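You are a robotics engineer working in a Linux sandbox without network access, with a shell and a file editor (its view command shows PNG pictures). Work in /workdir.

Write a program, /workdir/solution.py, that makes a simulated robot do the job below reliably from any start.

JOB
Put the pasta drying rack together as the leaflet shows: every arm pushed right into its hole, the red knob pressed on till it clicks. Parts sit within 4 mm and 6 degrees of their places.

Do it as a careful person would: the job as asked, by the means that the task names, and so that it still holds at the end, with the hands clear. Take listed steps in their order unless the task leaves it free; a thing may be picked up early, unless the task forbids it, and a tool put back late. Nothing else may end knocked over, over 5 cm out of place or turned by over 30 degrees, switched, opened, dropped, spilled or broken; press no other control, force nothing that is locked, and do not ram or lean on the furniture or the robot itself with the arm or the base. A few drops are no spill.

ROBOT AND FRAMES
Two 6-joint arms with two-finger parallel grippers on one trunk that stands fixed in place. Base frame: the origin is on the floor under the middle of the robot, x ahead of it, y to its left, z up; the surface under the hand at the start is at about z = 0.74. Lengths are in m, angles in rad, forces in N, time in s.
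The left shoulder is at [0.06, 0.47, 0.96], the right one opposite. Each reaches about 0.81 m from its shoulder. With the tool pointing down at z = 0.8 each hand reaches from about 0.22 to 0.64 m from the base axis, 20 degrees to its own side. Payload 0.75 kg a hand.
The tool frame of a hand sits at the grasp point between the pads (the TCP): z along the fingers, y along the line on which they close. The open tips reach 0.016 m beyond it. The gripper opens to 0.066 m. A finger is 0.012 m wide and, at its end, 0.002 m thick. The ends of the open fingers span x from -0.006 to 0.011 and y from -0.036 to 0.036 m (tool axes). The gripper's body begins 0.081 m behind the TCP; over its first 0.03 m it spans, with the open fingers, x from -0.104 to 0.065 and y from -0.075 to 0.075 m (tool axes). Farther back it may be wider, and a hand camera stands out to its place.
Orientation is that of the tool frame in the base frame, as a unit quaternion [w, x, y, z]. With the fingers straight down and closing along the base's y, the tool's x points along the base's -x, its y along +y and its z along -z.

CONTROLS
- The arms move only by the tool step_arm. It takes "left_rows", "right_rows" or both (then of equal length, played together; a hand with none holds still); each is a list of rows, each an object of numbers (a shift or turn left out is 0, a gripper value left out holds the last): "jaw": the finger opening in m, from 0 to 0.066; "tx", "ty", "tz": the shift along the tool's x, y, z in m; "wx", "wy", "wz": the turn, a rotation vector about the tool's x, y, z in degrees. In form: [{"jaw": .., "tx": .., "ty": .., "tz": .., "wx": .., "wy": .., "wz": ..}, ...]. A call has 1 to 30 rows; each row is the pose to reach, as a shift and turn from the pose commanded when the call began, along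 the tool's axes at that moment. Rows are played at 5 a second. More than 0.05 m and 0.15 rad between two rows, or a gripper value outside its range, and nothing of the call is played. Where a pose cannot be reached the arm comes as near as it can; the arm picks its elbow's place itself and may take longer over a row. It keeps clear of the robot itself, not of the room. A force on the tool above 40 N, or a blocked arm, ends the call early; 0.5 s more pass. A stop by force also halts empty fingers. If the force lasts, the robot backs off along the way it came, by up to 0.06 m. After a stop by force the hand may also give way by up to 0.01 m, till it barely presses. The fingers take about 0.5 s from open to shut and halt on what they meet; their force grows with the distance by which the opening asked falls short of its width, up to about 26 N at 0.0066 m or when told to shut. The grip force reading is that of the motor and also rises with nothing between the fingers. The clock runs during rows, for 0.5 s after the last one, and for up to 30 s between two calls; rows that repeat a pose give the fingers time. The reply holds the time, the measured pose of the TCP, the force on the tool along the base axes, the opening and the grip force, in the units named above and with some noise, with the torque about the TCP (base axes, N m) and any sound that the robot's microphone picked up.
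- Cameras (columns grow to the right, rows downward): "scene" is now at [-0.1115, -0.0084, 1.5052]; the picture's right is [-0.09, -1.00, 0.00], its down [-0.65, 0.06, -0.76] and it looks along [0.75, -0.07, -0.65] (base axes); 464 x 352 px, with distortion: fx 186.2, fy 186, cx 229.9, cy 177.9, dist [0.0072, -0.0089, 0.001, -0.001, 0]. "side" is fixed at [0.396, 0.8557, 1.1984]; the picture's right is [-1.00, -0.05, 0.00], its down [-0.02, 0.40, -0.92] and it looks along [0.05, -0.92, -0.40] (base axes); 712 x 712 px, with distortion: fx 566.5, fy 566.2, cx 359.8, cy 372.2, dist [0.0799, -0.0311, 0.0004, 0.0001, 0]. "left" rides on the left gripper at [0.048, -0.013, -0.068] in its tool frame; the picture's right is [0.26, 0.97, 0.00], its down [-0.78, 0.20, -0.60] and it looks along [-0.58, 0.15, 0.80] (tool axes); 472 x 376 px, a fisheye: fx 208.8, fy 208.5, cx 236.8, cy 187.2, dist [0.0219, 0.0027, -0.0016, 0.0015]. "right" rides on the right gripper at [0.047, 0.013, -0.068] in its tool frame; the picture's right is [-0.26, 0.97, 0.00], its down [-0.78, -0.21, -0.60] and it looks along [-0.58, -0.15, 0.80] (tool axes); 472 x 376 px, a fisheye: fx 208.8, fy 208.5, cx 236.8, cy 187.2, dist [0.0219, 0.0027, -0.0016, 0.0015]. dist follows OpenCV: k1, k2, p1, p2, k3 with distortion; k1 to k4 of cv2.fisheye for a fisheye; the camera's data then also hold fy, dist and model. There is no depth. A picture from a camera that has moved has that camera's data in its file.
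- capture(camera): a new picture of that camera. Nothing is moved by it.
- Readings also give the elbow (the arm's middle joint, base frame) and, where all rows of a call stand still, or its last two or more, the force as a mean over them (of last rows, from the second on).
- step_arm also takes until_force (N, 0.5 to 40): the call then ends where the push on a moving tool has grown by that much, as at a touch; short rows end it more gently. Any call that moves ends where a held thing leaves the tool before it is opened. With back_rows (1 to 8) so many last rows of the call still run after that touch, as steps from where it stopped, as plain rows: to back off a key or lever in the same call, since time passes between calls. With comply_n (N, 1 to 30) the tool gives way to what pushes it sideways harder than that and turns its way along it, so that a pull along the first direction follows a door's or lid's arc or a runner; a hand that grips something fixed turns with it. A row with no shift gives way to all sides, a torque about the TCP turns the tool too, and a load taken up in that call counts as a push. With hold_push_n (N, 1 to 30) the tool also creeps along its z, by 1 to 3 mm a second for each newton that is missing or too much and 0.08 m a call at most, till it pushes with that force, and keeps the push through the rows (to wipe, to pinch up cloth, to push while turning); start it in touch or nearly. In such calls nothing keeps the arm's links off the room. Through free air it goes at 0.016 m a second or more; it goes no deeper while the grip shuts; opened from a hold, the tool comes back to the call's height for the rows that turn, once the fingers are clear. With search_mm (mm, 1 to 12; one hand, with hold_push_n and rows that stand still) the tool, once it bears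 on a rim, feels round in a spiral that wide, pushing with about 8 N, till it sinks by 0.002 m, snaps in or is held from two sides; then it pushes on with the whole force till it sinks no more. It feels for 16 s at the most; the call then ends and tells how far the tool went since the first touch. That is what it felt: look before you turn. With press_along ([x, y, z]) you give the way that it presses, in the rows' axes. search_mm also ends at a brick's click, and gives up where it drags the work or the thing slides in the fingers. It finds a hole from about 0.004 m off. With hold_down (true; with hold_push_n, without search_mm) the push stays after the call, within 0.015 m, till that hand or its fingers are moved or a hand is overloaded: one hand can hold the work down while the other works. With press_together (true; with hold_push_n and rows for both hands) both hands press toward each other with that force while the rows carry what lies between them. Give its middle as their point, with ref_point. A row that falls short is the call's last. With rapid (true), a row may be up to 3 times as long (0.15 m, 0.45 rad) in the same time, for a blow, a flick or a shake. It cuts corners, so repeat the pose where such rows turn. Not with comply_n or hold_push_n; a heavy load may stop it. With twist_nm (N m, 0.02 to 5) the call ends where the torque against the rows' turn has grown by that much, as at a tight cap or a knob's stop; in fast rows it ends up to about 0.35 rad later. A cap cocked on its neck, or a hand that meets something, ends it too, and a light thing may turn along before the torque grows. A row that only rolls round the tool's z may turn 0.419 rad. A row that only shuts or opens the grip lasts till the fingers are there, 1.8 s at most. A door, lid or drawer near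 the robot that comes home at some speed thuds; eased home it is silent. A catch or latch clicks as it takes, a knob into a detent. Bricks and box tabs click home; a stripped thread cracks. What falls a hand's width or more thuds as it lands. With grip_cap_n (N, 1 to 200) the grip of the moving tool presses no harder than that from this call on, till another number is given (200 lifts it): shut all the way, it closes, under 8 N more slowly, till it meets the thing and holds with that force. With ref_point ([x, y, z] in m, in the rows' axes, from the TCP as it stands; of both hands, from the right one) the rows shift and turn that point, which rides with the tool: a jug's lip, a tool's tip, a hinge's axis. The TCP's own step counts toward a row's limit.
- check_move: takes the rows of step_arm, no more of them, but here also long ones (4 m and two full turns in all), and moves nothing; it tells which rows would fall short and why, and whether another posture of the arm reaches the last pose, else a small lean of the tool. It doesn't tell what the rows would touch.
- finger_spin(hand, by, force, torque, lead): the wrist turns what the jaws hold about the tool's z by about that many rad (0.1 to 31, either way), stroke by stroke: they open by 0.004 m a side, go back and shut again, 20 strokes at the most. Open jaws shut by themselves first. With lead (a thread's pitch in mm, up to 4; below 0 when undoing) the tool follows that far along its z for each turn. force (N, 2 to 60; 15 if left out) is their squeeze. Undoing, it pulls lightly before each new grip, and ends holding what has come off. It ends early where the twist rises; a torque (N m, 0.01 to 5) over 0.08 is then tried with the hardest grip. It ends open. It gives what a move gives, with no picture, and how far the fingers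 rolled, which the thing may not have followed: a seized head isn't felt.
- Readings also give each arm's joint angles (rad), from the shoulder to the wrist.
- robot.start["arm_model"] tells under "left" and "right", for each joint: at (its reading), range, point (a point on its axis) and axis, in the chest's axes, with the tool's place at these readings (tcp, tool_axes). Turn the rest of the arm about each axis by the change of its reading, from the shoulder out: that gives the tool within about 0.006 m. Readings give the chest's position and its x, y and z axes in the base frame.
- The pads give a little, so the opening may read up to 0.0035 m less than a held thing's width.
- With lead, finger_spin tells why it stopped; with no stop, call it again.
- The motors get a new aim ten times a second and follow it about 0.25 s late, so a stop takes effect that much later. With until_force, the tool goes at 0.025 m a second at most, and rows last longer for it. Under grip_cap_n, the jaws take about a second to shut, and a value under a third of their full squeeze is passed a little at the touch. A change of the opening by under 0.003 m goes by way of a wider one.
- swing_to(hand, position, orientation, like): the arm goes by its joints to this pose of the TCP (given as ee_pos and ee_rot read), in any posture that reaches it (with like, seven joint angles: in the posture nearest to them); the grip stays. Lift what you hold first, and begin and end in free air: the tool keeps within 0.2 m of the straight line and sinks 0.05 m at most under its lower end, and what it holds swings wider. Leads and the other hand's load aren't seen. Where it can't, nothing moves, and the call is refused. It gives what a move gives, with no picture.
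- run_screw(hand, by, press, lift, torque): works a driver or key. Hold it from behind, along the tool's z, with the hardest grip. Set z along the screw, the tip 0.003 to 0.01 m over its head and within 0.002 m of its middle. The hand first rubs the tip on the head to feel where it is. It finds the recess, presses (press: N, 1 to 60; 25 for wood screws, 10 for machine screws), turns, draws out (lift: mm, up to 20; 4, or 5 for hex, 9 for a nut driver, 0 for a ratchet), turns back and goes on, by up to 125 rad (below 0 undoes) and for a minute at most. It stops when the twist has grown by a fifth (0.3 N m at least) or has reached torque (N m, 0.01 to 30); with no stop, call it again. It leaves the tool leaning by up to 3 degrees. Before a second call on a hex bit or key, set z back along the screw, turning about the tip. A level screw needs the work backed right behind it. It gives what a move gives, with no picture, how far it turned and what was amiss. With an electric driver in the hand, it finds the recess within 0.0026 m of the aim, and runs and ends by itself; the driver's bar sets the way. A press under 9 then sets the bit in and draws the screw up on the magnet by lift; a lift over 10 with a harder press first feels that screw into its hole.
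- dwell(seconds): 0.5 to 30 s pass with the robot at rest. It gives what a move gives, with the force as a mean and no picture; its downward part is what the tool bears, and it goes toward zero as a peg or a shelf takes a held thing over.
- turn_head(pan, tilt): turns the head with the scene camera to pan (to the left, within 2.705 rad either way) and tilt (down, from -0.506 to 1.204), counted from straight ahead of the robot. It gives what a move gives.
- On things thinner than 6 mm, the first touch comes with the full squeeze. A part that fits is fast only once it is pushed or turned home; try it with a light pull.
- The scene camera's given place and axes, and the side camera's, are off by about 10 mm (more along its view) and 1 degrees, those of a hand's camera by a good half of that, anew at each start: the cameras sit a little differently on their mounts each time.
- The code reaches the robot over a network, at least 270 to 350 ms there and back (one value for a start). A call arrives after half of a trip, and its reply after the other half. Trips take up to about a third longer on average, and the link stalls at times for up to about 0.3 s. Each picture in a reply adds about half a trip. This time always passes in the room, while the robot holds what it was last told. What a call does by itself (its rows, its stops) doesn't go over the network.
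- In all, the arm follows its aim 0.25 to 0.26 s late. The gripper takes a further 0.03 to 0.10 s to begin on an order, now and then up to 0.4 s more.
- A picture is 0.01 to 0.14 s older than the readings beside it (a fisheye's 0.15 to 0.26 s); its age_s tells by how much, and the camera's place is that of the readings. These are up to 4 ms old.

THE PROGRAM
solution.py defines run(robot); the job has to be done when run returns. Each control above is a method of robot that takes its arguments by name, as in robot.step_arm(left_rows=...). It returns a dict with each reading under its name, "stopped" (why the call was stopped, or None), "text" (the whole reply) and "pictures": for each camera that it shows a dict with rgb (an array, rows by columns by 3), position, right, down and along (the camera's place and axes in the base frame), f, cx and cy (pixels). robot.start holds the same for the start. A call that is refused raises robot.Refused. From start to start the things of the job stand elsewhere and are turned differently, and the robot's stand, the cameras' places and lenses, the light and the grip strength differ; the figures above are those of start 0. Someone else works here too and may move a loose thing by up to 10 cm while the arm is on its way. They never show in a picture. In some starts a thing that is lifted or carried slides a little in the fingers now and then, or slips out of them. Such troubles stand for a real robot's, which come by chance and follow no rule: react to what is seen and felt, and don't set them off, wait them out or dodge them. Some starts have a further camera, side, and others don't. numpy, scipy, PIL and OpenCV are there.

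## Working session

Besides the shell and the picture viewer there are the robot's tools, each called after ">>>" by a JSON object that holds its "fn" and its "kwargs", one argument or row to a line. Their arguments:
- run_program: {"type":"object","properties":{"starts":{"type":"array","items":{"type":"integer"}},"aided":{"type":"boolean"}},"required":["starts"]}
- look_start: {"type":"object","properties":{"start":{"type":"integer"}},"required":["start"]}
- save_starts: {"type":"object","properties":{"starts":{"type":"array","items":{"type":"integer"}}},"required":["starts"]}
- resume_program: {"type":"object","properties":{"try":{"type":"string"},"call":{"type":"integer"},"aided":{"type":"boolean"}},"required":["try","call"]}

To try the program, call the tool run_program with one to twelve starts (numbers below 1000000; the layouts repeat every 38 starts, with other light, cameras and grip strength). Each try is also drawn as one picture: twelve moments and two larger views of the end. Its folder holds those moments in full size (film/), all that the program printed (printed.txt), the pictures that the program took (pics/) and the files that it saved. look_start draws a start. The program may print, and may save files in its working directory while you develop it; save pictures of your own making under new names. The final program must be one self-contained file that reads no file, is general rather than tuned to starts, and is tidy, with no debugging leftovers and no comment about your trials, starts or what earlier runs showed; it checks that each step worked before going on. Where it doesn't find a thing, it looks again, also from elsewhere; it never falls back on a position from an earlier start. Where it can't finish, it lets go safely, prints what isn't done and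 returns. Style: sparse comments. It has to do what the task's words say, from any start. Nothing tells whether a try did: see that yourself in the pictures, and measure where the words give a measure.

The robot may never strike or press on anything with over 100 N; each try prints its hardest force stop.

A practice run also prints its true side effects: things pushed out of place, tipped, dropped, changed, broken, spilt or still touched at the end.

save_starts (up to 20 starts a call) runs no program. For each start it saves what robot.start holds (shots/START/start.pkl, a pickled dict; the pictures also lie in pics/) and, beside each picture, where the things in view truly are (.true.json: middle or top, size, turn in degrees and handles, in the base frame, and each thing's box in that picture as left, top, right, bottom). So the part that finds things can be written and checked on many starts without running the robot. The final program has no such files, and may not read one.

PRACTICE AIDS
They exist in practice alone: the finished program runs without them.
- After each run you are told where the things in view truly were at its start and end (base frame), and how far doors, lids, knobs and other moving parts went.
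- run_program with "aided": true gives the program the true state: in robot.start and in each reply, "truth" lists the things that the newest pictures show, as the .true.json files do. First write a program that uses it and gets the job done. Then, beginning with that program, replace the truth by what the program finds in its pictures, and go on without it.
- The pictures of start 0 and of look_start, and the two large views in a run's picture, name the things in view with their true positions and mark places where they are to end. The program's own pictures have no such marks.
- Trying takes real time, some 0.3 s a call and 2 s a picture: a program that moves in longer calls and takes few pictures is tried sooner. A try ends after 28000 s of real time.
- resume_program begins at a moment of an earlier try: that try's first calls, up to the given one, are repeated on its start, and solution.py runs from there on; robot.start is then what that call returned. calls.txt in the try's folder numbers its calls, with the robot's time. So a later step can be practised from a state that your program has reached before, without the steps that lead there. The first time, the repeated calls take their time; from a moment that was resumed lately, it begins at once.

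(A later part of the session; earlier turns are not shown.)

```bash
cd /workdir && cat src/g_job.py
```

```text
# ---------------------------------------------------------------- the job

TRIES = 8
HOME = np.array([0.465, 0])
SEAT, CROWN = frame(-Z * TENON_LENGTH), frame(Z * (POST_LENGTH - PEG_LENGTH - PEG_END))
FACING = {"left": 105 * DEG, "right": -105 * DEG}
FROM_ABOVE = [aim(*angles) for angles in lattice(range(0, 360, 15), (47, 58, 72, 88), (-25, 0, 25, 155, 180, 205)) * DEG]


@dataclass
class Spot:
    """Where a part seems to be."""
    name: str
    pose: np.ndarray


def grasps(part, pose):
    """Ways to take the part, as cost, the part's pose, and the tool's pose in the part's frame."""
    standing = pose[2, 2] > 0.9
    if part is KNOB and not standing:
        for R in FROM_ABOVE:
            G, slope = frame(R=pose[:3, :3].T @ R), abs(R[2, 1])
            cost = 2 * abs(G[2, 1]) + 3 * slope + 2 * max(G[2, 2] - 0.3, 0) + 10 * (abs(G[2, 1]) > 0.55)
            yield cost, pose, G @ frame(-PAD - Z * (0.005 + 0.02 * slope))
        return
    ends, roll, back = (np.eye(4), DOWN), np.pi, 0.003
    if part is DOWEL:
        heights, angles = (0.015, 0.005, 0.025), (45, 55, 65)
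    elif part is STRAY:
        heights, angles, back = (0, 0.012, -0.012, 0.024, -0.024), (75, 65, 85, 55), 0.007
    else:
        heights, ends, roll = (0.001 if part is KNOB else 0.2 if standing else 0.15,), (np.eye(4),), 0
        angles, back = (145, 135, 125, 155, 115, 105) if standing else (125, 115, 135, 105), 0.005 if part is KNOB else 0.003
    for end, height, (rank, angle) in itertools.product(ends, heights, enumerate(angles)):
        T = pose @ end
        for way in np.arange(24) * 15 * DEG if standing else [heading(-T[2])]:
            G = frame(Z * height) @ turn(Z * way) @ turn(Y * angle * DEG) @ turn(Z * roll)
            yield 0.1 * rank + 25 * abs(height - heights[0]), T, G @ frame(-PAD - Z * back)


def entry(part, H, G):
    return [H @ frame(Z * d) @ inv(part.tip) @ G for d in (-0.055 if part is POST else -0.035, 0, part.depth + 0.012)]


def vantage(target, azimuth, elevation, distance):
    """The tool's pose that shows target just clear of the fingertips."""
    R = aim(azimuth, elevation + 19 * DEG)
    return frame(target - distance * aim(azimuth, elevation)[:, 2], R) @ frame([-0.048, 0, 0.068])


class Job(Rig):
    def __init__(self, robot):
        super().__init__(robot)
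        self.skew, self.foot, self.rack, self.count = np.zeros(3), None, None, 0
        self.scene, self.pan, self.crowned = None, None, False
        self.spots, self.tried, self.tries = {}, [], 0

    def holder(self):
        return next((arm for arm in self.arms if arm.part), None)

    def park(self, *arms):
        for arm in sorted(arms or self.arms, key=lambda arm: -arm.pose[2, 3]):
            T = frame(np.array([0.33, -0.44, 1.13]) * arm.flip, aim(0, 55 * DEG))
            if norm(gap(arm.pose, T)[:3]) > 0.03:
                arm.travel(arm.inverse(T)[0][0, 0])

    def prepare(self):
        for arm in self.arms:
            arm.rise()
        self.park()
        for arm in self.arms:
            arm.grip(OPEN)
            if self.tries:
                arm.slide(arm.pose @ turn(X * 0.12 * (self.tries - TRIES / 2 - 0.5)))
            if arm.mount is None and not arm.calibrate():
                raise Trouble(f"the {arm.side} camera doesn't show its fingers")

    # -------------------------------------------------------- looking

    def register(self):
        """Measures the errors of the joints' readings and of the head camera by looking at the foot from many sides."""
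        self.skew, sights = np.zeros(3), []
        self.survey()
        posts = [spot.pose[1, 3] for spot in self.spots[POST][:1]]
        for arm in self.arms[::-1] if posts and posts[0] > self.foot[1, 3] else self.arms:
            for azimuth, elevation, distance in ((0, 55, 0.36), (-45, 50, 0.3), (0, 30, 0.3), (45, 45, 0.3), (20, 70, 0.28)):
                centre = self.foot[:3, 3]
                with suppress(Trouble):
                    self.watch(arm, centre, heading(centre - arm.shoulder) + azimuth * DEG, elevation * DEG, distance)
                    sights.append((arm, arm.q, inv(arm.forward(arm.q)) @ self.see_foot(arm, True)[1]))
            self.park()
        if min(sum(sight[0] is arm for sight in sights) for arm in self.arms) < 2:
            raise Unseen("the foot wasn't seen often enough")

        def misfit(x):
            foot = frame([x[12], x[13], 0]) @ self.foot @ turn(Z * x[14])
            errors = dict(zip(self.arms, (x[:6], x[6:12])))
            gaps = [gap(foot, arm.forward(q + errors[arm]) @ T) / np.repeat([0.002, 0.012], 3) for arm, q, T in sights]
            return np.concatenate(gaps + [x[:12] / np.tile([0.03, 0.012, 0.015, 0.05, 0.035, 0.035], 2)])

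        fit = least_squares(misfit, np.zeros(15), loss="soft_l1", x_scale=0.01)
        if np.abs(fit.fun).max() > 6:
            raise Trouble("the looks at the foot don't agree")
        for arm, error in zip(self.arms, (fit.x[:6], fit.x[6:12])):
            arm.error = arm.error + error
        self.skew += np.r_[fit.x[12:14], 0]

    def overview(self, pan=0):
        if pan != self.pan:
            self.call("turn_head", pan=pan, tilt=0.85)
            self.pan = pan
        view = View(self.picture("scene"))
        view.pose = frame(self.skew) @ view.pose
        return Overview(view)

    def other_views(self):
        yield from (self.overview(pan) for pan in (0.5, -0.5))
        for arm, x in itertools.product(self.arms, (0.4, 0.65)):
            target = np.array([x, -0.2, TABLE]) * arm.flip
            with suppress(Trouble):
                self.watch(arm, target, heading(target - arm.shoulder), 60 * DEG, 0.38)
                scene = Overview(arm.look())
                self.park()
                yield scene

    def seek(self, name):
        """Places of a thing that haven't failed twice, looking from elsewhere if the head shows none."""
        for scene in itertools.chain([self.scene], self.other_views()):
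            found = [T for T in scene.find(name, self.known()) if self.failures(T) < 2]
            if found:
                return found
        self.tried.clear()
        raise Unseen(f"no {name} was found")

    def survey(self):
        """Finds where everything is, roughly, from the head camera."""
        self.park()
        self.scene = self.overview()
        self.slabs = [(T, (0.155, 0.095)) for T in self.scene.boards]
        self.bodies = {f"rails {k}": placed(T, RAILS) for k, T in enumerate(self.scene.boards)}
        if self.rack is not None:
            self.note_rack(self.rack)
        for part, used in ((POST, self.rack is not None), (DOWEL, self.count == len(HOLES)), (KNOB, self.crowned)):
            held = part is not DOWEL and any(arm.part is part for arm in self.arms)
            self.note_spots(part, [] if used or held else self.scene.find(part.name, NOTHING))
        self.note_spots(STRAY, self.scene.strays(self.known()) if self.missing() else [])
        self.foot = self.seek("foot")[0]
        self.slabs.insert(0, (self.foot, (FOOT_HALF, FOOT_HALF)))
        if self.rack is not None and norm(self.foot[:2, 3] - self.rack[:2, 3]) > 0.02:
            self.note_rack(frame(np.r_[self.foot[:2, 3], self.rack[2, 3]], self.rack[:3, :3]))

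    def note_spots(self, part, poses):
        self.spots[part] = [Spot(f"{part.name} {k}", T) for k, T in enumerate(poses)]
        wide = part.balls + [0, 0, 0, 0.008 * (part is KNOB)]
        self.bodies.update({spot.name: placed(spot.pose, wide) for spot in self.spots[part][:8 if part is DOWEL else 1]})

    def known(self):
        return np.vstack([NOTHING] + [balls for name, balls in self.bodies.items() if not name.startswith("stray")])

    def missing(self):
        """Whether an arm is neither in the rack, nor in a rest, nor in a hand."""
        return self.rack is not None and self.count + len(self.spots[DOWEL]) + bool(self.holder()) < len(HOLES)

    def promising(self, part):
        return any(self.failures(spot.pose) < 2 for spot in self.spots[part])

    def candidates(self, part):
        if not self.promising(part):
            self.note_spots(part, self.seek(part.name))
        return self.spots[part]

    def failures(self, T):
        return sum(norm(T[:3, 3] - p) < 0.025 for p in self.tried)

    def correct(self, shift, near, radius):
        """Moves the things round near by the error that a closer look has shown."""
        for name, balls in self.bodies.items():
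            if name != "rack" and norm(balls[:, :3].mean(0) - near) < radius:
                self.bodies[name] = balls + np.r_[shift, 0]
        self.slabs = [(frame(shift * (norm(T[:3, 3] - near) < radius)) @ T, half) for T, half in self.slabs]

    def note_rack(self, T):
        self.rack = T
        arms = [placed(H, rod(Z * 0.005, -Z * 0.117, 0.007)) for H in HOLES[:self.count]]
        knob = [placed(CROWN, KNOB.balls)] * self.crowned
        self.bodies["rack"] = placed(T, np.vstack([POST.balls] + arms + knob))

    def rack_shape(self, eye):
        return rack_shape(eye, self.count)

    def see_rack(self, arm, yaw=0.06):
        view = arm.look()
        T = view.search(self.rack_shape, self.rack, view.doubt(self.rack, 0.01, yaw)).pose
        fit = locate(view, self.rack_shape, *view.whirl(self.rack_shape, T), "rack")
        self.note_rack(view.upright(fit.pose, FOOT_TOP - TENON_LENGTH))
        return fit.pose

    def see_site(self, arm):
        seen = self.see_rack(arm)
        return self.rack, seen

    def recognise(self, view, part, T):
        if part is POST:
            T = locate(view, plain_post_shape, T, view.doubt(T, 0.02), "post", True).pose
            return locate(view, post_shape, *view.whirl(post_shape, T), "post").pose
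        if part is KNOB:
            ball = view.search(knob_shape, T, view.doubt(T, 0.012, 0.05) + spread(0.003, 0)).pose
            return respun(locate(view, knob_shape, *view.tumble(knob_shape, ball), "knob").pose, T)
        cov = view.doubt(T, 0.012, 0.05) + spread([0.008, 0.008, 0.015], [0.08, 0.08, 0]) * (part is STRAY)
        return respun(locate(view, part.loose_shape, T, cov, part.name, True).pose, T)

    def watch(self, arm, target, azimuth, elevation, distance, keep_off=NOTHING):
        """Takes the camera as near to the wanted view of target as it can get with room to spare."""
        tilts = [e for e in np.arange(-30, 41, 10) * DEG if e >= 0 or elevation + e > 28 * DEG]
        changes = lattice(np.arange(-60, 61, 10) * DEG, tilts, distance * np.array([0, 0.14, 0.28]))
        poses = [[vantage(target, azimuth + a, elevation + e, distance + d)] for a, e, d in changes]
        q, ease = (np.concatenate(x) for x in zip(arm.ease(poses, 0), arm.ease(poses, 1)))
        q, cost = q[ease > 0.04, 0], (np.tile(np.abs(changes) @ [1, 1.2, 8], 2) - ease)[ease > 0.04]
        self.bodies["other hand"] = keep_off
        try:
            room = self.room(arm, q, OPEN, ignore=("other arm",)) if len(q) else np.zeros(0)
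            if not (room > 0.012).any():
                raise Trouble(f"the {arm.side} hand has nowhere to look from")
            cost += 60 * (0.03 - room).clip(0) + 100 * (room <= 0.012) + 0.04 * np.abs(q - arm.q).sum(1)
        finally:
            del self.bodies["other hand"]
        if arm.elbow_room(q[cost.argmin()]) < 0.04:
            self.park(self.other(arm))
        arm.travel(q[cost.argmin()], OPEN)

    # -------------------------------------------------------- taking and leaving

    def entries(self, arm, part, G, holes):
        """For each way into a hole: its cost, and the postures along it."""
        q, ease = arm.ease([entry(part, H, G) for _, H in holes])
        return np.array([c for c, _ in holes]) - 3 * ease + 0.15 * np.abs(q[:, 1, 3]) + 100 * (ease < 0.04) + 100 * awkward(part, G), q

    def plan(self, arm, part, spot, holes):
        """The best grasp that the arm can reach and also bring to a hole: cost, part's pose, grasp, posture before it."""
        options = list(grasps(part, spot.pose))
        q, ease = arm.ease([[T @ G @ frame(-Z * 0.04), T @ G, frame(Z * 0.05) @ T @ G] for _, T, G in options])
        best = (100, None, None, None)
        for k in np.flatnonzero(ease > 0.04):
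            cost, T, G = options[k]
            cost += 0.15 * abs(q[k, 1, 3]) - 3 * ease[k]
            if holes:
                # A knob that can't be taken properly is taken anyhow, to be laid down better.
                cost += min(self.entries(arm, part, G, holes)[0].min(), 5 if part is KNOB else 200)
            if cost < best[0]:
                room = self.room(arm, q[k], part.jaw, ignore=(spot.name, "other arm")).min()
                cost += 60 * max(0.004 - room, 0) + 100 * (room < -0.012)
                best = min(best, (cost, T, G, q[k, 0]), key=lambda option: option[0])
        return best

    def close_on(self, arm, part, shape, T, G):
        """Homes in on the part from a little way off, and grips it."""
        for back in (0.015, 0):
            view = arm.look()
            pose = locate(view, shape, T, view.doubt(T, 0.002), part.name, back > 0).pose
            T = pose if part is POST else respun(pose, T)
            arm.slide(T @ G @ frame(-Z * back))
        arm.settle(T @ G, 0.0015, 3)
        held = inv(arm.pose) @ T
        arm.clasp(part.width, part is not POST)
        if not -0.006 < arm.width - part.width < 0.003:
            self.let_go(arm, part)
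            raise Trouble(f"the fingers missed the {part.name}")
        return frame(-Y * apply(held, G[:3, 3] * Z)[1]) @ held

    def fetch(self, arm, part, spot, holes):
        self.tried.append(spot.pose[:3, 3])
        cost, T, G, q = self.plan(arm, part, spot, holes)
        above = [arm.trace([T @ G @ frame(-Z * 0.07), frame(Z * up) @ T @ G @ frame(-Z * back)], q)
                 for up, back in ((0.05, 0.1), (0.02, 0.1), (0.02, 0.07))]
        arm.travel(next((path[-1] for path in above if path is not None), q), part.jaw)
        for k in range(1 if part is DOWEL else 3):
            seen = self.recognise(arm.look(), part, T)
            if k and norm(gap(T, seen)[3:]) < 0.2:
                break
            if part is not STRAY and norm((seen - T)[:2, 3]) < 0.018:
                self.correct((seen - T)[:3, 3] * [1, 1, 0], seen[:3, 3], 0.25)
            self.bodies[spot.name] = placed(seen, part.balls)
            cost, T, G, q = self.plan(arm, part, Spot(spot.name, seen), holes)
            if cost > 50:
                raise Trouble(f"the {part.name} is out of reach")
            arm.travel(q)
        arm.held = self.close_on(arm, part, part.loose_shape, T, G)
        arm.part, arm.origin = part, arm.pose @ arm.held
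        del self.bodies[spot.name]
        self.tried.pop()
        arm.slide(frame(Z * 0.05) @ arm.pose, step=0.006)
        felt(arm)

    def fetch_any(self, part, holes):
        spot = min(self.candidates(part), key=lambda spot: self.failures(spot.pose))
        cost, arm = min(((self.plan(arm, part, spot, holes)[0], arm) for arm in self.arms), key=lambda option: option[0])
< truncated lines 297-358 >
...e Stuck(f"the {part.name} can't be brought to its hole like this")
            H = options[k][1]
            if seen is not None and norm(gap(H, before)[:3]) < 0.015 and norm(gap(H, before)[3:]) < 0.3:
                break
            before, hand = H, arm.forward(q[k, 0])
            target = apply(H, -Z * 0.025) + Z * 0.02 if part is DOWEL else H[:3, 3]
            self.watch(watcher, target, heading(hand[:3, 2]) + side * arm.flip[1] * -1, elevation, distance,
                       np.vstack(arm.body(q[k], arm.width, arm.load)))
            site, seen = see(watcher)
        arm.travel(q[k, 0])
        return watcher, site, seen, inv(site) @ H

    def see_foot(self, arm, learn=False):
        view = arm.look()
        fit = locate(view, foot_shape, self.foot, view.doubt(self.foot, 0.02, 0.07), "foot", True)
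        foot = view.upright(fit.pose, FOOT_TOP)
        if learn:
            shift = foot[:3, 3] - self.foot[:3, 3]
            self.skew = self.skew + shift
            self.correct(shift, foot[:3, 3], np.inf)
        self.foot = foot
        return foot, fit.pose

    def work_place(self):
        """The place for the foot that suits both arms best, with a clear way to it and room to turn."""
        start = self.foot[:3, 3]
        places = lattice(np.arange(0.38, 0.6, 0.01), np.arange(-0.14, 0.15, 0.01), [FOOT_TOP])
        ways = start + (places - start)[:, None] * np.linspace(0.3, 1, 8)[:, None]
        room = {k: norm((np.abs(apply(inv(T), ways)[..., :2]) - half).clip(0), axis=2) for k, (T, half) in enumerate(self.slabs[1:])}
        room.update({name: norm(ways[..., None, :2] - balls[:, :2], axis=3).min(2) - 0.02
                     for name, balls in self.bodies.items() if name != "rack"})
        cost = norm((places[:, :2] - HOME) * [1.5, 1], axis=1)
        cost += 10 * (0.126 - np.min([*room.values(), np.ones(ways.shape[:2])], 0)).clip(0).max(1)
        lasting = [r[:, -1] for name, r in room.items() if not str(name).startswith("post")]
        return places[np.argmin(cost + 0.5 * (0.17 - np.min([*lasting, np.ones(len(places))], 0)).clip(0))]

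    def astray(self):
        return (self.work_place() - self.rack[:3, 3]) * [1, 1, 0]

    def draw_foot(self):
        """Slides the foot, by the fingertips in its socket, to where both hands can work at it."""
        self.survey()
        shift = self.work_place() - self.foot[:3, 3]
        if norm(shift) < 0.04:
            return
        choices = []
        for arm, pitch, swerve in itertools.product(self.arms, (75, 65, 55), (0, -25, 25, -50, 50)):
            R = aim(heading(self.foot[:3, 3] - arm.shoulder) + swerve * DEG, pitch * DEG)
            T = frame(self.foot[:3, 3] - Z * 0.009, R) @ frame([-PAD[0], 0, -0.016])
            q, ease = arm.ease([[frame(s) @ T for s in (Z * 0.06, Z * 0, shift / 2, shift, shift + Z * 0.04)]])
            room = self.room(arm, q[0] - 0.04 * np.eye(6)[1], 0, ignore=("other arm",)).min()
            choices.append((0.01 * (abs(swerve) - pitch) - 2 * ease[0] + 60 * max(0.01 - room, 0) + 100 * (ease[0] < 0.04), arm, T))
        cost, arm, T = min(choices, key=lambda choice: choice[0])
        if cost > 50:
            return
        G = inv(self.foot) @ T
        arm.travel(arm.inverse(frame(Z * 0.06) @ T)[0][0, 0], OPEN)
        T = self.see_foot(arm)[1] @ G
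        arm.grip(0)
        arm.slide(frame(Z * 0.02) @ T)
        arm.settle(frame(Z * 0.018) @ T, 0.002)
        arm.slide(T, step=0.005, free=False)
        arm.slide(frame(shift + unit(shift) * 0.008) @ T, step=0.005, free=False)
        arm.slide(frame(-unit(shift) * 0.003) @ arm.pose, frame(Z * 0.05) @ arm.pose, free=False)
        arm.grip(OPEN)

    def sockets(self):
        """The four ways the post fits the foot; those that face the first hole to a hand cost least."""
        return [(0.4 * min(abs(wrap(heading((self.foot @ Q)[:, 0]) - way)) for way in FACING.values()), self.foot @ Q @ DOWN)
                for Q in QUARTERS]

    def set_post(self):
        self.survey()
        arm = self.holder() or self.fetch_any(POST, self.sockets())
        watcher, site, seen, hole = self.bring(arm, self.sockets, self.see_foot, 100 * DEG, 35 * DEG, 0.165)
        joint = Joint(arm, watcher, foot_shape, site, seen, hole)
        if not joint.drive(joint.enter()):
            joint.back_off(0.03)
            raise Trouble("the post wouldn't go right in")
        self.let_go(arm, POST)
        self.bodies["post"] = placed(site @ hole @ DOWN @ SEAT, POST.balls)
        seat = joint.last @ hole @ DOWN @ SEAT
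        x = gap(seat, locate(watcher.look(), self.rack_shape, seat, spread(0.005, 0.04), "post", True).pose)
        if abs(x[2]) > 0.004 or norm(x[:2]) > 0.007:
            raise Trouble("the post isn't down in the foot")
        self.note_rack(site @ hole @ DOWN @ SEAT)

    def turn_rack(self, angle):
        """Turns the rack by the top of its post, by as much of the angle as one stroke allows, walking it toward its place."""
        options, tracks = [], []
        for share, (rank, pitch), way in itertools.product((1, 0.7, 0.5, 0.3), enumerate((50, 40, 60)), np.arange(24) * 15 * DEG):
            G = turn(Z * way) @ frame([-0.004, 0, 0.231 if self.count > 6 else 0.224], aim(0, pitch * DEG)) @ frame(-PAD)
            stroke = angle * share + np.sign(angle) * 5 * DEG
            track = [self.rack @ turn(Z * a) @ G for a in np.linspace(0, stroke, 9)]
            tracks.append([frame(Z * 0.02) @ track[0] @ frame(-Z * 0.06)] + track + [track[-1] @ frame(-Z * 0.05)])
            options.append((2 * (1 - share) + 0.1 * rank, G, stroke))
        choices = []
        for arm in (arm for arm in self.arms if not arm.part):
            q, ease = arm.ease(tracks)
            choices += [(options[k][0] - 2 * ease[k] + 0.1 * np.abs(q[k, :, 3]).max(), arm, q[k, 0], *options[k][1:])
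                        for k in np.flatnonzero(ease > 0.1)]
        if not choices:
            raise Trouble("the rack is out of reach")
        _, arm, q, G, stroke = min(choices, key=lambda choice: choice[0])
        arm.travel(q, OPEN)
        T = self.see_rack(arm)
        arm.slide(T @ G @ frame(-Z * 0.035))
        self.close_on(arm, POST, self.rack_shape, T, G)
        start, centre, astray = arm.pose, (arm.pose @ inv(G))[:3, 3], self.astray()
        shift = unit(astray) * min(norm(astray), 0.012 * abs(stroke))

        def pose(t, rise):
            return frame(centre + shift * t + Z * rise) @ turn(Z * stroke * t) @ frame(-centre) @ start

        # Rising as it turns, the tenon takes weight off the foot; else the post would slip between the pads.
        rise, eased = 0.002 + min(0.008 * abs(stroke), 0.01), 1 - 3 * DEG / abs(stroke)
        try:
            arm.slide(*[pose(t, 0.002 + (rise - 0.002) * t) for t in np.linspace(0, 1, 25)],
                      *[pose(eased, rise * t) for t in (1, 0.5, 0, 0)], free=False)
        finally:
            made = rotvec(arm.pose @ inv(start))[2]
            self.note_rack(frame(shift * made / stroke) @ self.rack @ turn(Z * np.sign(made) * max(abs(made) - 3 * DEG, 0)))
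            self.let_go(arm, POST)
        self.see_rack(arm, 0.12)

    def needed_turn(self, arm, i):
        """How far to turn the rack so that the arm can work at hole i."""
        G = inv(arm.held) if arm.part else next(grasps(DOWEL, frame(R=aim(0, 0))))[2]
        off = wrap(FACING[arm.side] - heading(-(self.rack @ HOLES[i])[:, 2]))
        angles = np.r_[0, off + np.arange(-40, 41, 5) * DEG]
        ease = arm.ease([entry(DOWEL, self.rack @ turn(Z * a) @ HOLES[i], G) for a in angles])[1]
        if abs(off) < 28 * DEG and ease[0] > 0.1:
            return 0
        near = np.minimum(np.minimum(ease[1:-2], ease[2:-1]), ease[3:])
        angle = angles[2:-1][np.argmax(near - 0.25 * np.abs(angles[2:-1] - off))]
        return angle if abs(angle) > 8 * DEG else 0

    def face(self, arm, i):
        for k in range(10):
            angle = self.needed_turn(arm, i)
            if not angle and (arm.part or k > 4 or norm(self.astray() * [1.5, 1, 0]) < 0.06):
                return
            self.turn_rack(angle or np.pi / 2)
            self.park()
        raise Trouble("the rack wouldn't turn")

    def fetch_dowel(self, i):
        options, spots = [], self.candidates(DOWEL)
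        for arm in self.arms:
            angle = self.needed_turn(arm, i)
            holes = [(0, self.rack @ turn(Z * angle) @ HOLES[i])]
            for spot in spots:
                options.append((self.plan(arm, DOWEL, spot, holes)[0] + abs(angle) + 3 * self.failures(spot.pose), arm, spot))
        cost, arm, spot = min(options, key=lambda option: option[0])
        if cost > 50:
            self.tried += [spot.pose[:3, 3] for spot in spots]
            raise Trouble("no loose arm is within reach")
        self.face(arm, i)
        self.fetch(arm, DOWEL, spot, [(0, self.rack @ HOLES[i])])
        return arm

    def insert_dowel(self, i):
        arm = self.holder() or self.fetch_dowel(i)
        if awkward(arm.part, inv(arm.held)):
            raise Stuck("the arm sits badly in the fingers")
        if self.entries(arm, DOWEL, inv(arm.held), [(0, self.rack @ HOLES[i])])[0][0] > 50 or self.tries > 1:
            self.face(arm, i)
        watcher, site, seen, hole = self.bring(arm, lambda: [(0, self.rack @ HOLES[i])], self.see_site, 80 * DEG, 8 * DEG, 0.15)
        joint = Joint(arm, watcher, partial(rack_shape, count=i), site, seen, hole)
        joint.stroke(joint.enter())
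        self.count = i + 1
        self.note_rack(self.rack)
        self.let_go(arm, DOWEL)

    def gauge(self, arm, i):
        """How deep arm i sits in its hole, and its pose."""
        view = arm.look()
        H = locate(view, self.rack_shape, self.rack, view.doubt(self.rack, 0.008, 0.06), "rack", True).pose @ HOLES[i]
        cov = spread([0.0015, 0.0015, 0.008], [0.05, 0.02, 0.01], Z * 0.06)
        T = locate(view, DOWEL.sunk_shape, H @ frame(Z * (0.022 - DOWEL_HALF)), cov, f"arm {i + 1}", True).pose
        return apply(inv(H) @ T, Z * DOWEL_HALF)[2], respun(T, H)

    def seat_dowel(self, i):
        """Measures arm i from where it can be gripped, and strokes it on while it stands proud."""
        T, options = self.rack @ HOLES[i] @ frame(Z * (HOLE_DEPTH - DOWEL_HALF)), []
        for arm, angle in itertools.product(self.arms, (45, 55, 65)):
            G = turn(Y * angle * DEG) @ turn(Z * np.pi) @ frame(-PAD)
            q, ease = arm.ease([[T @ G @ frame(-Z * (0.05 + 0.01 * (self.tries % 3))), T @ G, T @ frame(Z * 0.015) @ G]])
            options.append((norm(q[0, 0] - arm.q) + 100 * (ease[0] < 0.02), arm, G, q[0, 0]))
        cost, arm, G, q = min(options, key=lambda option: option[0])
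        if cost > 50:
            raise Trouble(f"arm {i + 1} is out of reach")
        arm.travel(q, DOWEL.jaw)
        for least in (0.0265, 0.026, 0.0255):
            depth, T = self.gauge(arm, i)
            if depth > least:
                return
            arm.slide(T @ G @ frame(-Z * 0.015))
            arm.settle(T @ G, 0.0015)
            arm.grip(DOWEL.width + 0.007)
            arm.grip(0, 1)
            with suppress(Trouble):
                arm.nudge(*np.outer(np.linspace(0.002, HOLE_DEPTH + 0.012 - depth, 8), T[:3, 2]))
            self.let_go(arm, DOWEL)
        raise Trouble(f"arm {i + 1} wouldn't go right in")

    def set_dowel(self, i):
        self.survey()
        if self.missing() and not self.holder() and (self.promising(STRAY) or not self.promising(DOWEL) and self.tries % 2):
            self.put_back(self.fetch_any(STRAY, []))
            self.survey()
        if self.count == i or len(self.spots[DOWEL]) > 7 - i:
            self.count = i
            self.insert_dowel(i)
        self.seat_dowel(i)

    def crowns(self):
        return [(0, self.rack @ frame(Z * POST_LENGTH) @ turn(Z * a) @ DOWN) for a in np.arange(24) * 15 * DEG]

    def press_knob(self):
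        arm = self.holder() or self.fetch_any(KNOB, self.crowns())
        watcher, site, seen, hole = self.bring(arm, self.crowns, self.see_site, 105 * DEG, 15 * DEG, 0.145)
        joint = Joint(arm, watcher, self.rack_shape, site, seen, hole)
        joint.enter()
        if not joint.press():
            raise Trouble("the knob didn't click")
        self.crowned = True
        self.note_rack(self.rack)
        self.let_go(arm, KNOB)
        return watcher

    def set_knob(self):
        self.survey()
        if self.crowned:
            watcher = self.arms[self.tries % 2]
            top = apply(self.rack, Z * POST_LENGTH)
            self.watch(watcher, top, heading(top - watcher.shoulder), 20 * DEG, 0.16)
        else:
            watcher = self.press_knob()
        view = watcher.look()
        crown = locate(view, self.rack_shape, self.rack, view.doubt(self.rack, 0.01, 0.06), "rack", True).pose @ CROWN
        knob = locate(view, KNOB.sunk_shape, crown, spread([0.001, 0.001, 0.004], 0.03), "knob on the post", True).pose
        if gap(crown, knob)[2] > 0.005:
            raise Trouble("the knob stands proud")

    # -------------------------------------------------------- carrying on after trouble

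    def withdraw(self, arm):
        """Takes a hand that is close to something a little way up or back, whichever gives more room."""
        poses = [frame(Z * up) @ arm.pose @ frame(-Z * back) for up, back in ((0, 0), (0.03, 0.03), (0, 0.04), (0.04, 0))]
        ways = [(T, arm.trace([T], arm.q)) for T in poses]
        rooms = [(min(self.room(arm, q, arm.width, arm.load)[0], 0.03), T) for T, q in ways if q is not None]
        T = max(rooms, key=lambda option: option[0], default=(0, poses[0]))[1]
        if T is not poses[0]:
            arm.slide(T)

    def recover(self, trouble):
        for arm in self.arms:
            if arm.part and arm.width < arm.part.width - 0.007:
                arm.part = None
            with suppress(Trouble):
                if not arm.part:
                    arm.grip(max(arm.width, DOWEL.jaw))
                self.withdraw(arm)
        if self.holder() and (isinstance(trouble, Stuck) or self.tries == 3):
            with suppress(Trouble):
                self.put_back(self.holder())

    def attempt(self, step):
        for self.tries in range(TRIES):
            try:
                return step()
            except (Trouble, ValueError) as trouble:
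                self.recover(trouble)
                if self.tries == TRIES - 1:
                    raise Trouble(trouble)

    def stand_clear(self):
        if self.holder():
            self.put_back(self.holder())
        self.park()

    def agenda(self):
        steps = {"readying the hands": self.prepare, "finding the foot": self.register,
                 "placing the foot": self.draw_foot, "fitting the post": self.set_post}
        steps.update({f"fitting arm {i + 1}": partial(self.set_dowel, i) for i in range(len(HOLES))})
        return {**steps, "pressing on the knob": self.set_knob}
```

```bash
cd /workdir && sed -n 294,362p src/g_job.py && cat src/z_run.py && cat src/e_rig.py
```

```text
    def fetch_any(self, part, holes):
        spot = min(self.candidates(part), key=lambda spot: self.failures(spot.pose))
        cost, arm = min(((self.plan(arm, part, spot, holes)[0], arm) for arm in self.arms), key=lambda option: option[0])
        if cost > 50:
            self.tried.append(spot.pose[:3, 3])
            raise Trouble(f"the {part.name} is out of reach")
        self.fetch(arm, part, spot, holes)
        return arm

    def let_go(self, arm, part):
        arm.slide(arm.pose, free=False)
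        arm.part = None
        arm.grip(part.width + 0.007)
        arm.grip(part.jaw)
        arm.slide(arm.pose @ frame(-Z * 0.05))

    def free_rests(self, arm):
        """Poses of the hand, with their costs, that lay its dowel in a rest. One that hangs swings level as it lands."""
        held = swung(arm.held, min(120 * DEG - np.arccos(arm.held[2, 2]), 0))
        G = inv(held)
        G = frame(-Z * (G[2, 3] - np.clip(G[2, 3], -0.025, 0.025))) @ turn(-Z * heading(G[:, 2])) @ G
        rests = [board @ rest @ end for board, _ in self.slabs[1:] for rest in RESTS for end in (np.eye(4), DOWN)]
        loose = np.vstack([NOTHING] + [balls for name, balls in self.bodies.items() if "arm" in name])
        room = spacing(np.array([placed(T, DOWEL.balls) for T in rests]), loose).min(1)
        return [T @ G for T in rests], 200 * (0.02 - room).clip(0)

    def berths(self, arm):
        """Poses of the hand, with their costs, that lay its knob on the open table so that it can be taken properly."""
        reach, apart = (norm((FIELD - p)[..., :2], axis=2) for p in (arm.shoulder, self.foot[:3, 3]))
        cost = np.abs(reach - 0.44) + 6 * (0.07 - self.scene.open_table()).clip(0) + 3 * (0.24 - apart).clip(0) + 0.2 * apart
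        place = FIELD.reshape(-1, 3)[cost.argmin()] + Z * (TABLE + 0.018)
        poses = [frame(place, R) @ frame(-arm.held[:3, 3]) for R in FROM_ABOVE]
        axes = np.array([(T @ arm.held)[:3, 2] for T in poses])
        ease = arm.ease([[frame(place, aim(heading(-axis), 55 * DEG, np.pi))] for axis in axes])[1]
        return poses, 4 * np.abs(axes[:, 2] - 0.33) + 20 * (axes[:, 2] - 0.5).clip(0) - 3 * ease.clip(-0.3)

    def put_back(self, arm):
        with suppress(Unseen):
            felt(arm)
        if arm.part is POST:
            poses, cost = [arm.origin @ inv(arm.held)], 0
        else:
            poses, cost = self.berths(arm) if arm.part is KNOB else self.free_rests(arm)
        q, ease = arm.ease([[frame(Z * up) @ T for up in (0.09, 0.002)] for T in poses])
        room = self.room(arm, q[:, 1], arm.part.jaw, ignore=("other arm",))
        k = np.argmin(cost - 2 * ease + 200 * (0.004 - room).clip(0) + 100 * (ease < 0.02))
        if ease[k] < 0:
            raise Trouble(f"the {arm.part.name} can't be put back")
        arm.travel(q[k, 0])
        arm.settle(frame(Z * 0.022) @ poses[k], 0.002)
        arm.slide(frame(Z * 0.002) @ poses[k], step=0.004, free=False)
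        self.let_go(arm, arm.part)

    # -------------------------------------------------------- the steps

    def bring(self, arm, holes, see, side, elevation, distance):
        """Sets up the other hand to watch, then carries the held part to the hole."""
        watcher, part = self.other(arm), arm.part
        seen = site = None
        for _ in range(4):
            options = holes()
            cost, q = self.entries(arm, part, inv(arm.held), options)
            k = cost.argmin()
            if cost[k] > 50:
                raise Stuck(f"the {part.name} can't be brought to its hole like this")
            H = options[k][1]
            if seen is not None and norm(gap(H, before)[:3]) < 0.015 and norm(gap(H, before)[3:]) < 0.3:
                break
            before, hand = H, arm.forward(q[k, 0])
def run(robot):
    job = Job(robot)
    agenda = job.agenda()
    try:
        for name in list(agenda):
            job.attempt(agenda[name])
            del agenda[name]
        print("The rack is put together.")
    except Trouble as trouble:
        print(f"Stopped because {trouble}. Not done: {', '.join(agenda)}.")
    try:
        job.attempt(job.stand_clear)
    except Trouble as trouble:
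        print(f"The hands aren't clear because {trouble}.")
# ---------------------------------------------------------------- driving the robot

OPEN = 0.066


class Trouble(Exception):
    """A step didn't work."""


class Unseen(Trouble):
    """A thing wasn't where it was looked for."""


class Stuck(Trouble):
    """The held part has to be put down and taken anew."""


def friction_band(chain, q):
    """How far each joint rests from its command after a move up, and after a move down."""
    elbow, wrist, T = chain.links(q)
    way = unit(wrist - chain.shoulder - np.outer(wrist[:, 2] - chain.shoulder[2], Z))
    e, w, t = (((p - chain.shoulder) * way).sum(1) for p in (elbow, wrist, T[:, :3, 3]))
    a, b = (e + w + t)[:, None] / 3, ((w + t) / 2 - e)[:, None]
    up = np.array([-2.9, -0.4, -4, -2.6, -3, -2.3]) + a * [0, 14, 0, 0, 0, 0] + b * [0, 0, 19, 0, 0, 0]
    down = np.array([2.7, 0.5, 3.3, 0.7, 4, 1]) + a * [0, 85, 0, 0, 0, 0] + b * [0, 0, 39, 0, 0, 0]
    return up / 1000, down / 1000


def straight(A, B, step=0.01):
    x = gap(A, B)
    n = int(max(norm(x[:3]) / step, norm(x[3:]) / (5 * step))) + 1
    return [A @ twist(x * (k + 1) / n) for k in range(n)]


class Arm(Chain):
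    """Poses and postures are true ones, the readings' error taken out; only command and orders are in the robot's terms."""

    def __init__(self, rig, side):
        super().__init__(side)
        self.rig, self.side = rig, side
        self.error, self.bias = np.zeros(6), np.zeros(6)
        self.command = self.pose
        self.mount = self.camera_fix = None
        self.part = self.held = self.origin = None

    def reading(self, name):
        return self.rig.state[f"{self.side}_{name}"]

    @property
    def q(self):
        return np.delete(self.reading("joint angles"), 2) + self.error

    @property
    def correction(self):
        return self.forward(self.q) @ inv(self.forward(self.q - self.error))

    @property
    def pose(self):
        R = Rotation.from_quat(np.roll(self.reading("ee_rot"), -1)).as_matrix()
        return self.correction @ frame(self.reading("ee_pos"), R)

    @property
    def width(self):
        return self.reading("width")

    @property
    def load(self):
        return placed(self.held, self.part.balls) if self.part else NOTHING

    def balls(self):
        return self.body(self.q, self.width, self.load)[0]

    def play(self, poses, jaw=None, **options):
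        rows = []
        for T in poses:
            rows += straight(rows[-1] if rows else self.command, T, 0.028)
        for k in range(0, len(rows), 30):
            shifts = [gap(self.command, T) * np.repeat([1, 1 / DEG], 3) for T in rows[k:k + 30]]
            shifts = [dict(zip(("tx", "ty", "tz", "wx", "wy", "wz"), x.tolist())) for x in shifts]
            shifts = shifts if jaw is None else [dict(x, jaw=jaw) for x in shifts]
            reply = self.rig.call("step_arm", **{self.side + "_rows": shifts}, **options)
            self.command = rows[k:k + 30][-1]
            if reply["stopped"]:
                self.resync()
                raise Trouble(f"the {self.side} arm was stopped: {reply['stopped']}")

    def lead(self, path, before):
        """The commands that bring the joints to the postures of path in spite of friction and sag."""
        way = np.clip(np.diff(path, axis=0, prepend=before[None]) / 0.001, -1, 1)
        up, down = friction_band(self, path)
        return path - (up + down) / 2 - way * (up - down) / 2 - self.bias - self.error

    def exact_q(self):
        path = self.trace([self.pose], self.q)
        return self.q if path is None else path[0]

    def learn(self, q):
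        miss = self.exact_q() - q
        if np.abs(miss).max() < 0.1:
            self.bias = np.clip(self.bias + 0.6 * np.clip(miss, -0.02, 0.02), -0.04, 0.04)

    def swing(self, q):
        order = self.lead(q[None], self.q)[0]
        T = self.forward(order)
        reply = self.rig.call("swing_to", hand=self.side, position=T[:3, 3].tolist(), like=np.insert(order, 2, 0).tolist(),
                              orientation=np.roll(Rotation.from_matrix(T[:3, :3]).as_quat(), 1).tolist())
        self.command = T
        return reply

    def resync(self):
        try:
            self.swing(self.q)
        except Trouble:
            self.command = inv(self.correction) @ self.pose

    def slide(self, *poses, step=0.01, free=True, **options):
        """Straight from where the hand is through the poses; free: nothing is touched at the end."""
        line_up = [self.pose]
        for T in poses:
            line_up += straight(line_up[-1], T, step)
        path = self.trace(line_up[1:], self.q)
        if path is None:
            raise Trouble(f"the {self.side} arm can't reach")
        self.play(self.forward(self.lead(path, self.exact_q())), **options)
        if free:
            self.learn(path[-1])

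    def settle(self, T, tolerance=0.001, tries=4):
        for _ in range(tries):
            x = gap(self.pose, T)
            if norm(x[:3]) < tolerance and norm(x[3:]) < 15 * tolerance:
                break
            self.slide(T)

    def glide(self, q, **options):
        self.play(self.forward(self.lead(steps(self.q, q), self.q)), **options)

    def rise(self, height=1.1):
        """Lifts the hand by the shoulder, which takes it straight up at first."""
        path = self.q - np.outer(np.arange(0, 1, 0.02), np.eye(6)[1])
        self.glide(path[np.argmax(self.forward(path)[:, 2, 3] > height)])

    def nudge(self, *shifts, **options):
        """Small moves on from the present command, with the slack of joints that turn back taken up first."""
        q = self.exact_q()
        path, order = self.trace([frame(shift) @ self.pose for shift in shifts], q), self.trace([self.command], q)
        if path is None or order is None:
            raise Trouble(f"the {self.side} arm can't reach")
        orders, order = [], order[0]
        for before, goal in zip([q, *path], path):
            way = np.sign(goal - before) * (np.abs(goal - before) > 0.0015)
            order = order + goal - before
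            order = order + way * (way * (self.lead(goal[None], before)[0] - order) - 0.004).clip(0)
            orders.append(order)
        self.play(self.forward(np.array(orders)), **options)

    def stages(self, a, b):
        """Splits a joint move so that the tool runs nearly straight in each part."""
        tips = self.forward(np.linspace(a, b, 9))[:, :3, 3]
        if norm(tips - np.linspace(tips[0], tips[-1], 9), axis=1).max() < 0.035 and np.abs(b - a).max() < 2:
            return [b]
        return self.stages(a, (a + b) / 2) + self.stages((a + b) / 2, b)

    def elbow_room(self, q, width=OPEN):
        return spacing(self.body(q, width, self.load), self.rig.other(self).balls()).min()

    def sweep(self, q):
        """One joint move. With the post on an outstretched arm it goes slowly, or its inertia would read as a blow."""
        reply = None
        if self.part is not POST or min(self.q[2], q[2]) > 1.25:
            with suppress(Trouble):
                reply = self.swing(q)
        if reply is None:
            self.glide(q)
        if reply and reply["stopped"] or np.abs(self.q - q).max() > 0.25:
            self.resync()
            raise Trouble(f"the {self.side} arm was stopped on its way")

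    def travel(self, goal, jaw=None):
        width = max(self.width, jaw or 0)
        route = find_path(self, self.q, goal, lambda q: self.rig.room(self, q, width, self.load))
        if route is None or self.elbow_room(goal, width) < -0.003:
            raise Trouble(f"no clear way for the {self.side} arm")
        for a, b in zip(route, route[1:]):
            for q in self.stages(a, b):
                self.sweep(q)
        self.learn(goal)
        if jaw is not None and abs(jaw - self.width) > 0.002:
            self.grip(jaw)

    def grip(self, jaw, force=200):
        self.play([self.command] * 2, min(jaw, OPEN), grip_cap_n=force)

    def clasp(self, width, gently):
        """Shuts with full force; gently at first, where a jolt could topple something."""
        self.grip(width + 0.007)
        if gently:
            self.grip(0, 4)
        before = self.reading("grasp_force")
        self.grip(0)
        if gently and self.reading("grasp_force") < before + 3:
            self.grip(width + 0.004)
            self.grip(0)

    def look(self):
        view = View(self.rig.picture(self.side))
        view.pose = self.correction @ view.pose @ self.camera_fix
        view.tool = view.pose @ inv(self.mount)
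        return view.without(finger_hulls(view.tool, self.width))

    def calibrate(self):
        """Finds how the camera truly sits on the hand from the outline of the open fingers."""
        view = View(self.rig.picture(self.side))
        fit = view.search(fingers_shape(self.width), self.pose, spread(0.006, 0.008, view.eye(self.pose)), 4000)
        if fit.share < 0.65:
            return False
        self.mount = inv(fit.pose) @ view.pose
        self.camera_fix = inv(view.pose) @ self.pose @ self.mount
        return True


class Rig:
    def __init__(self, robot):
        self.robot, self.state = robot, robot.start
        self.left, self.right = Arm(self, "left"), Arm(self, "right")
        self.arms = self.left, self.right
        self.bodies, self.slabs, self.snaps = {}, [], 0

    def call(self, name, **arguments):
        try:
            reply = getattr(self.robot, name)(**arguments)
        except self.robot.Refused as refusal:
            raise Trouble(f"{name} was refused: {refusal}")
        self.snaps += any(word in str(reply.get("heard")) for word in ("snap", "click"))
        if "left_ee_pos" in reply:
            self.state = reply
        return reply

    def picture(self, camera):
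        return self.call("capture", camera=camera)["pictures"][camera]

    def other(self, arm):
        return self.left if arm is self.right else self.right

    def room(self, arm, q, width, load=NOTHING, ignore=()):
        """How clear the arm is of the table, the things and the other arm in each posture."""
        bodies = arm.body(q, width, load)
        things = [balls for name, balls in self.bodies.items() if name not in ignore]
        things += [] if "other arm" in ignore else [self.other(arm).balls()]
        x, z, r = bodies[..., 0], bodies[..., 2], bodies[..., 3]
        room = np.minimum(spacing(bodies, np.vstack(things + [NOTHING])), z - r - TABLE)
        for T, half in self.slabs:
            P = apply(inv(T), bodies[..., :3])
            outside = np.dstack([np.abs(P[..., :2]) - half, P[..., 2]])
            room = np.minimum(room, norm(outside.clip(0), axis=2) - r)
        trunk = np.maximum(x - 0.17, z - 0.92) - r
        return np.minimum(room, trunk).min(1)
```

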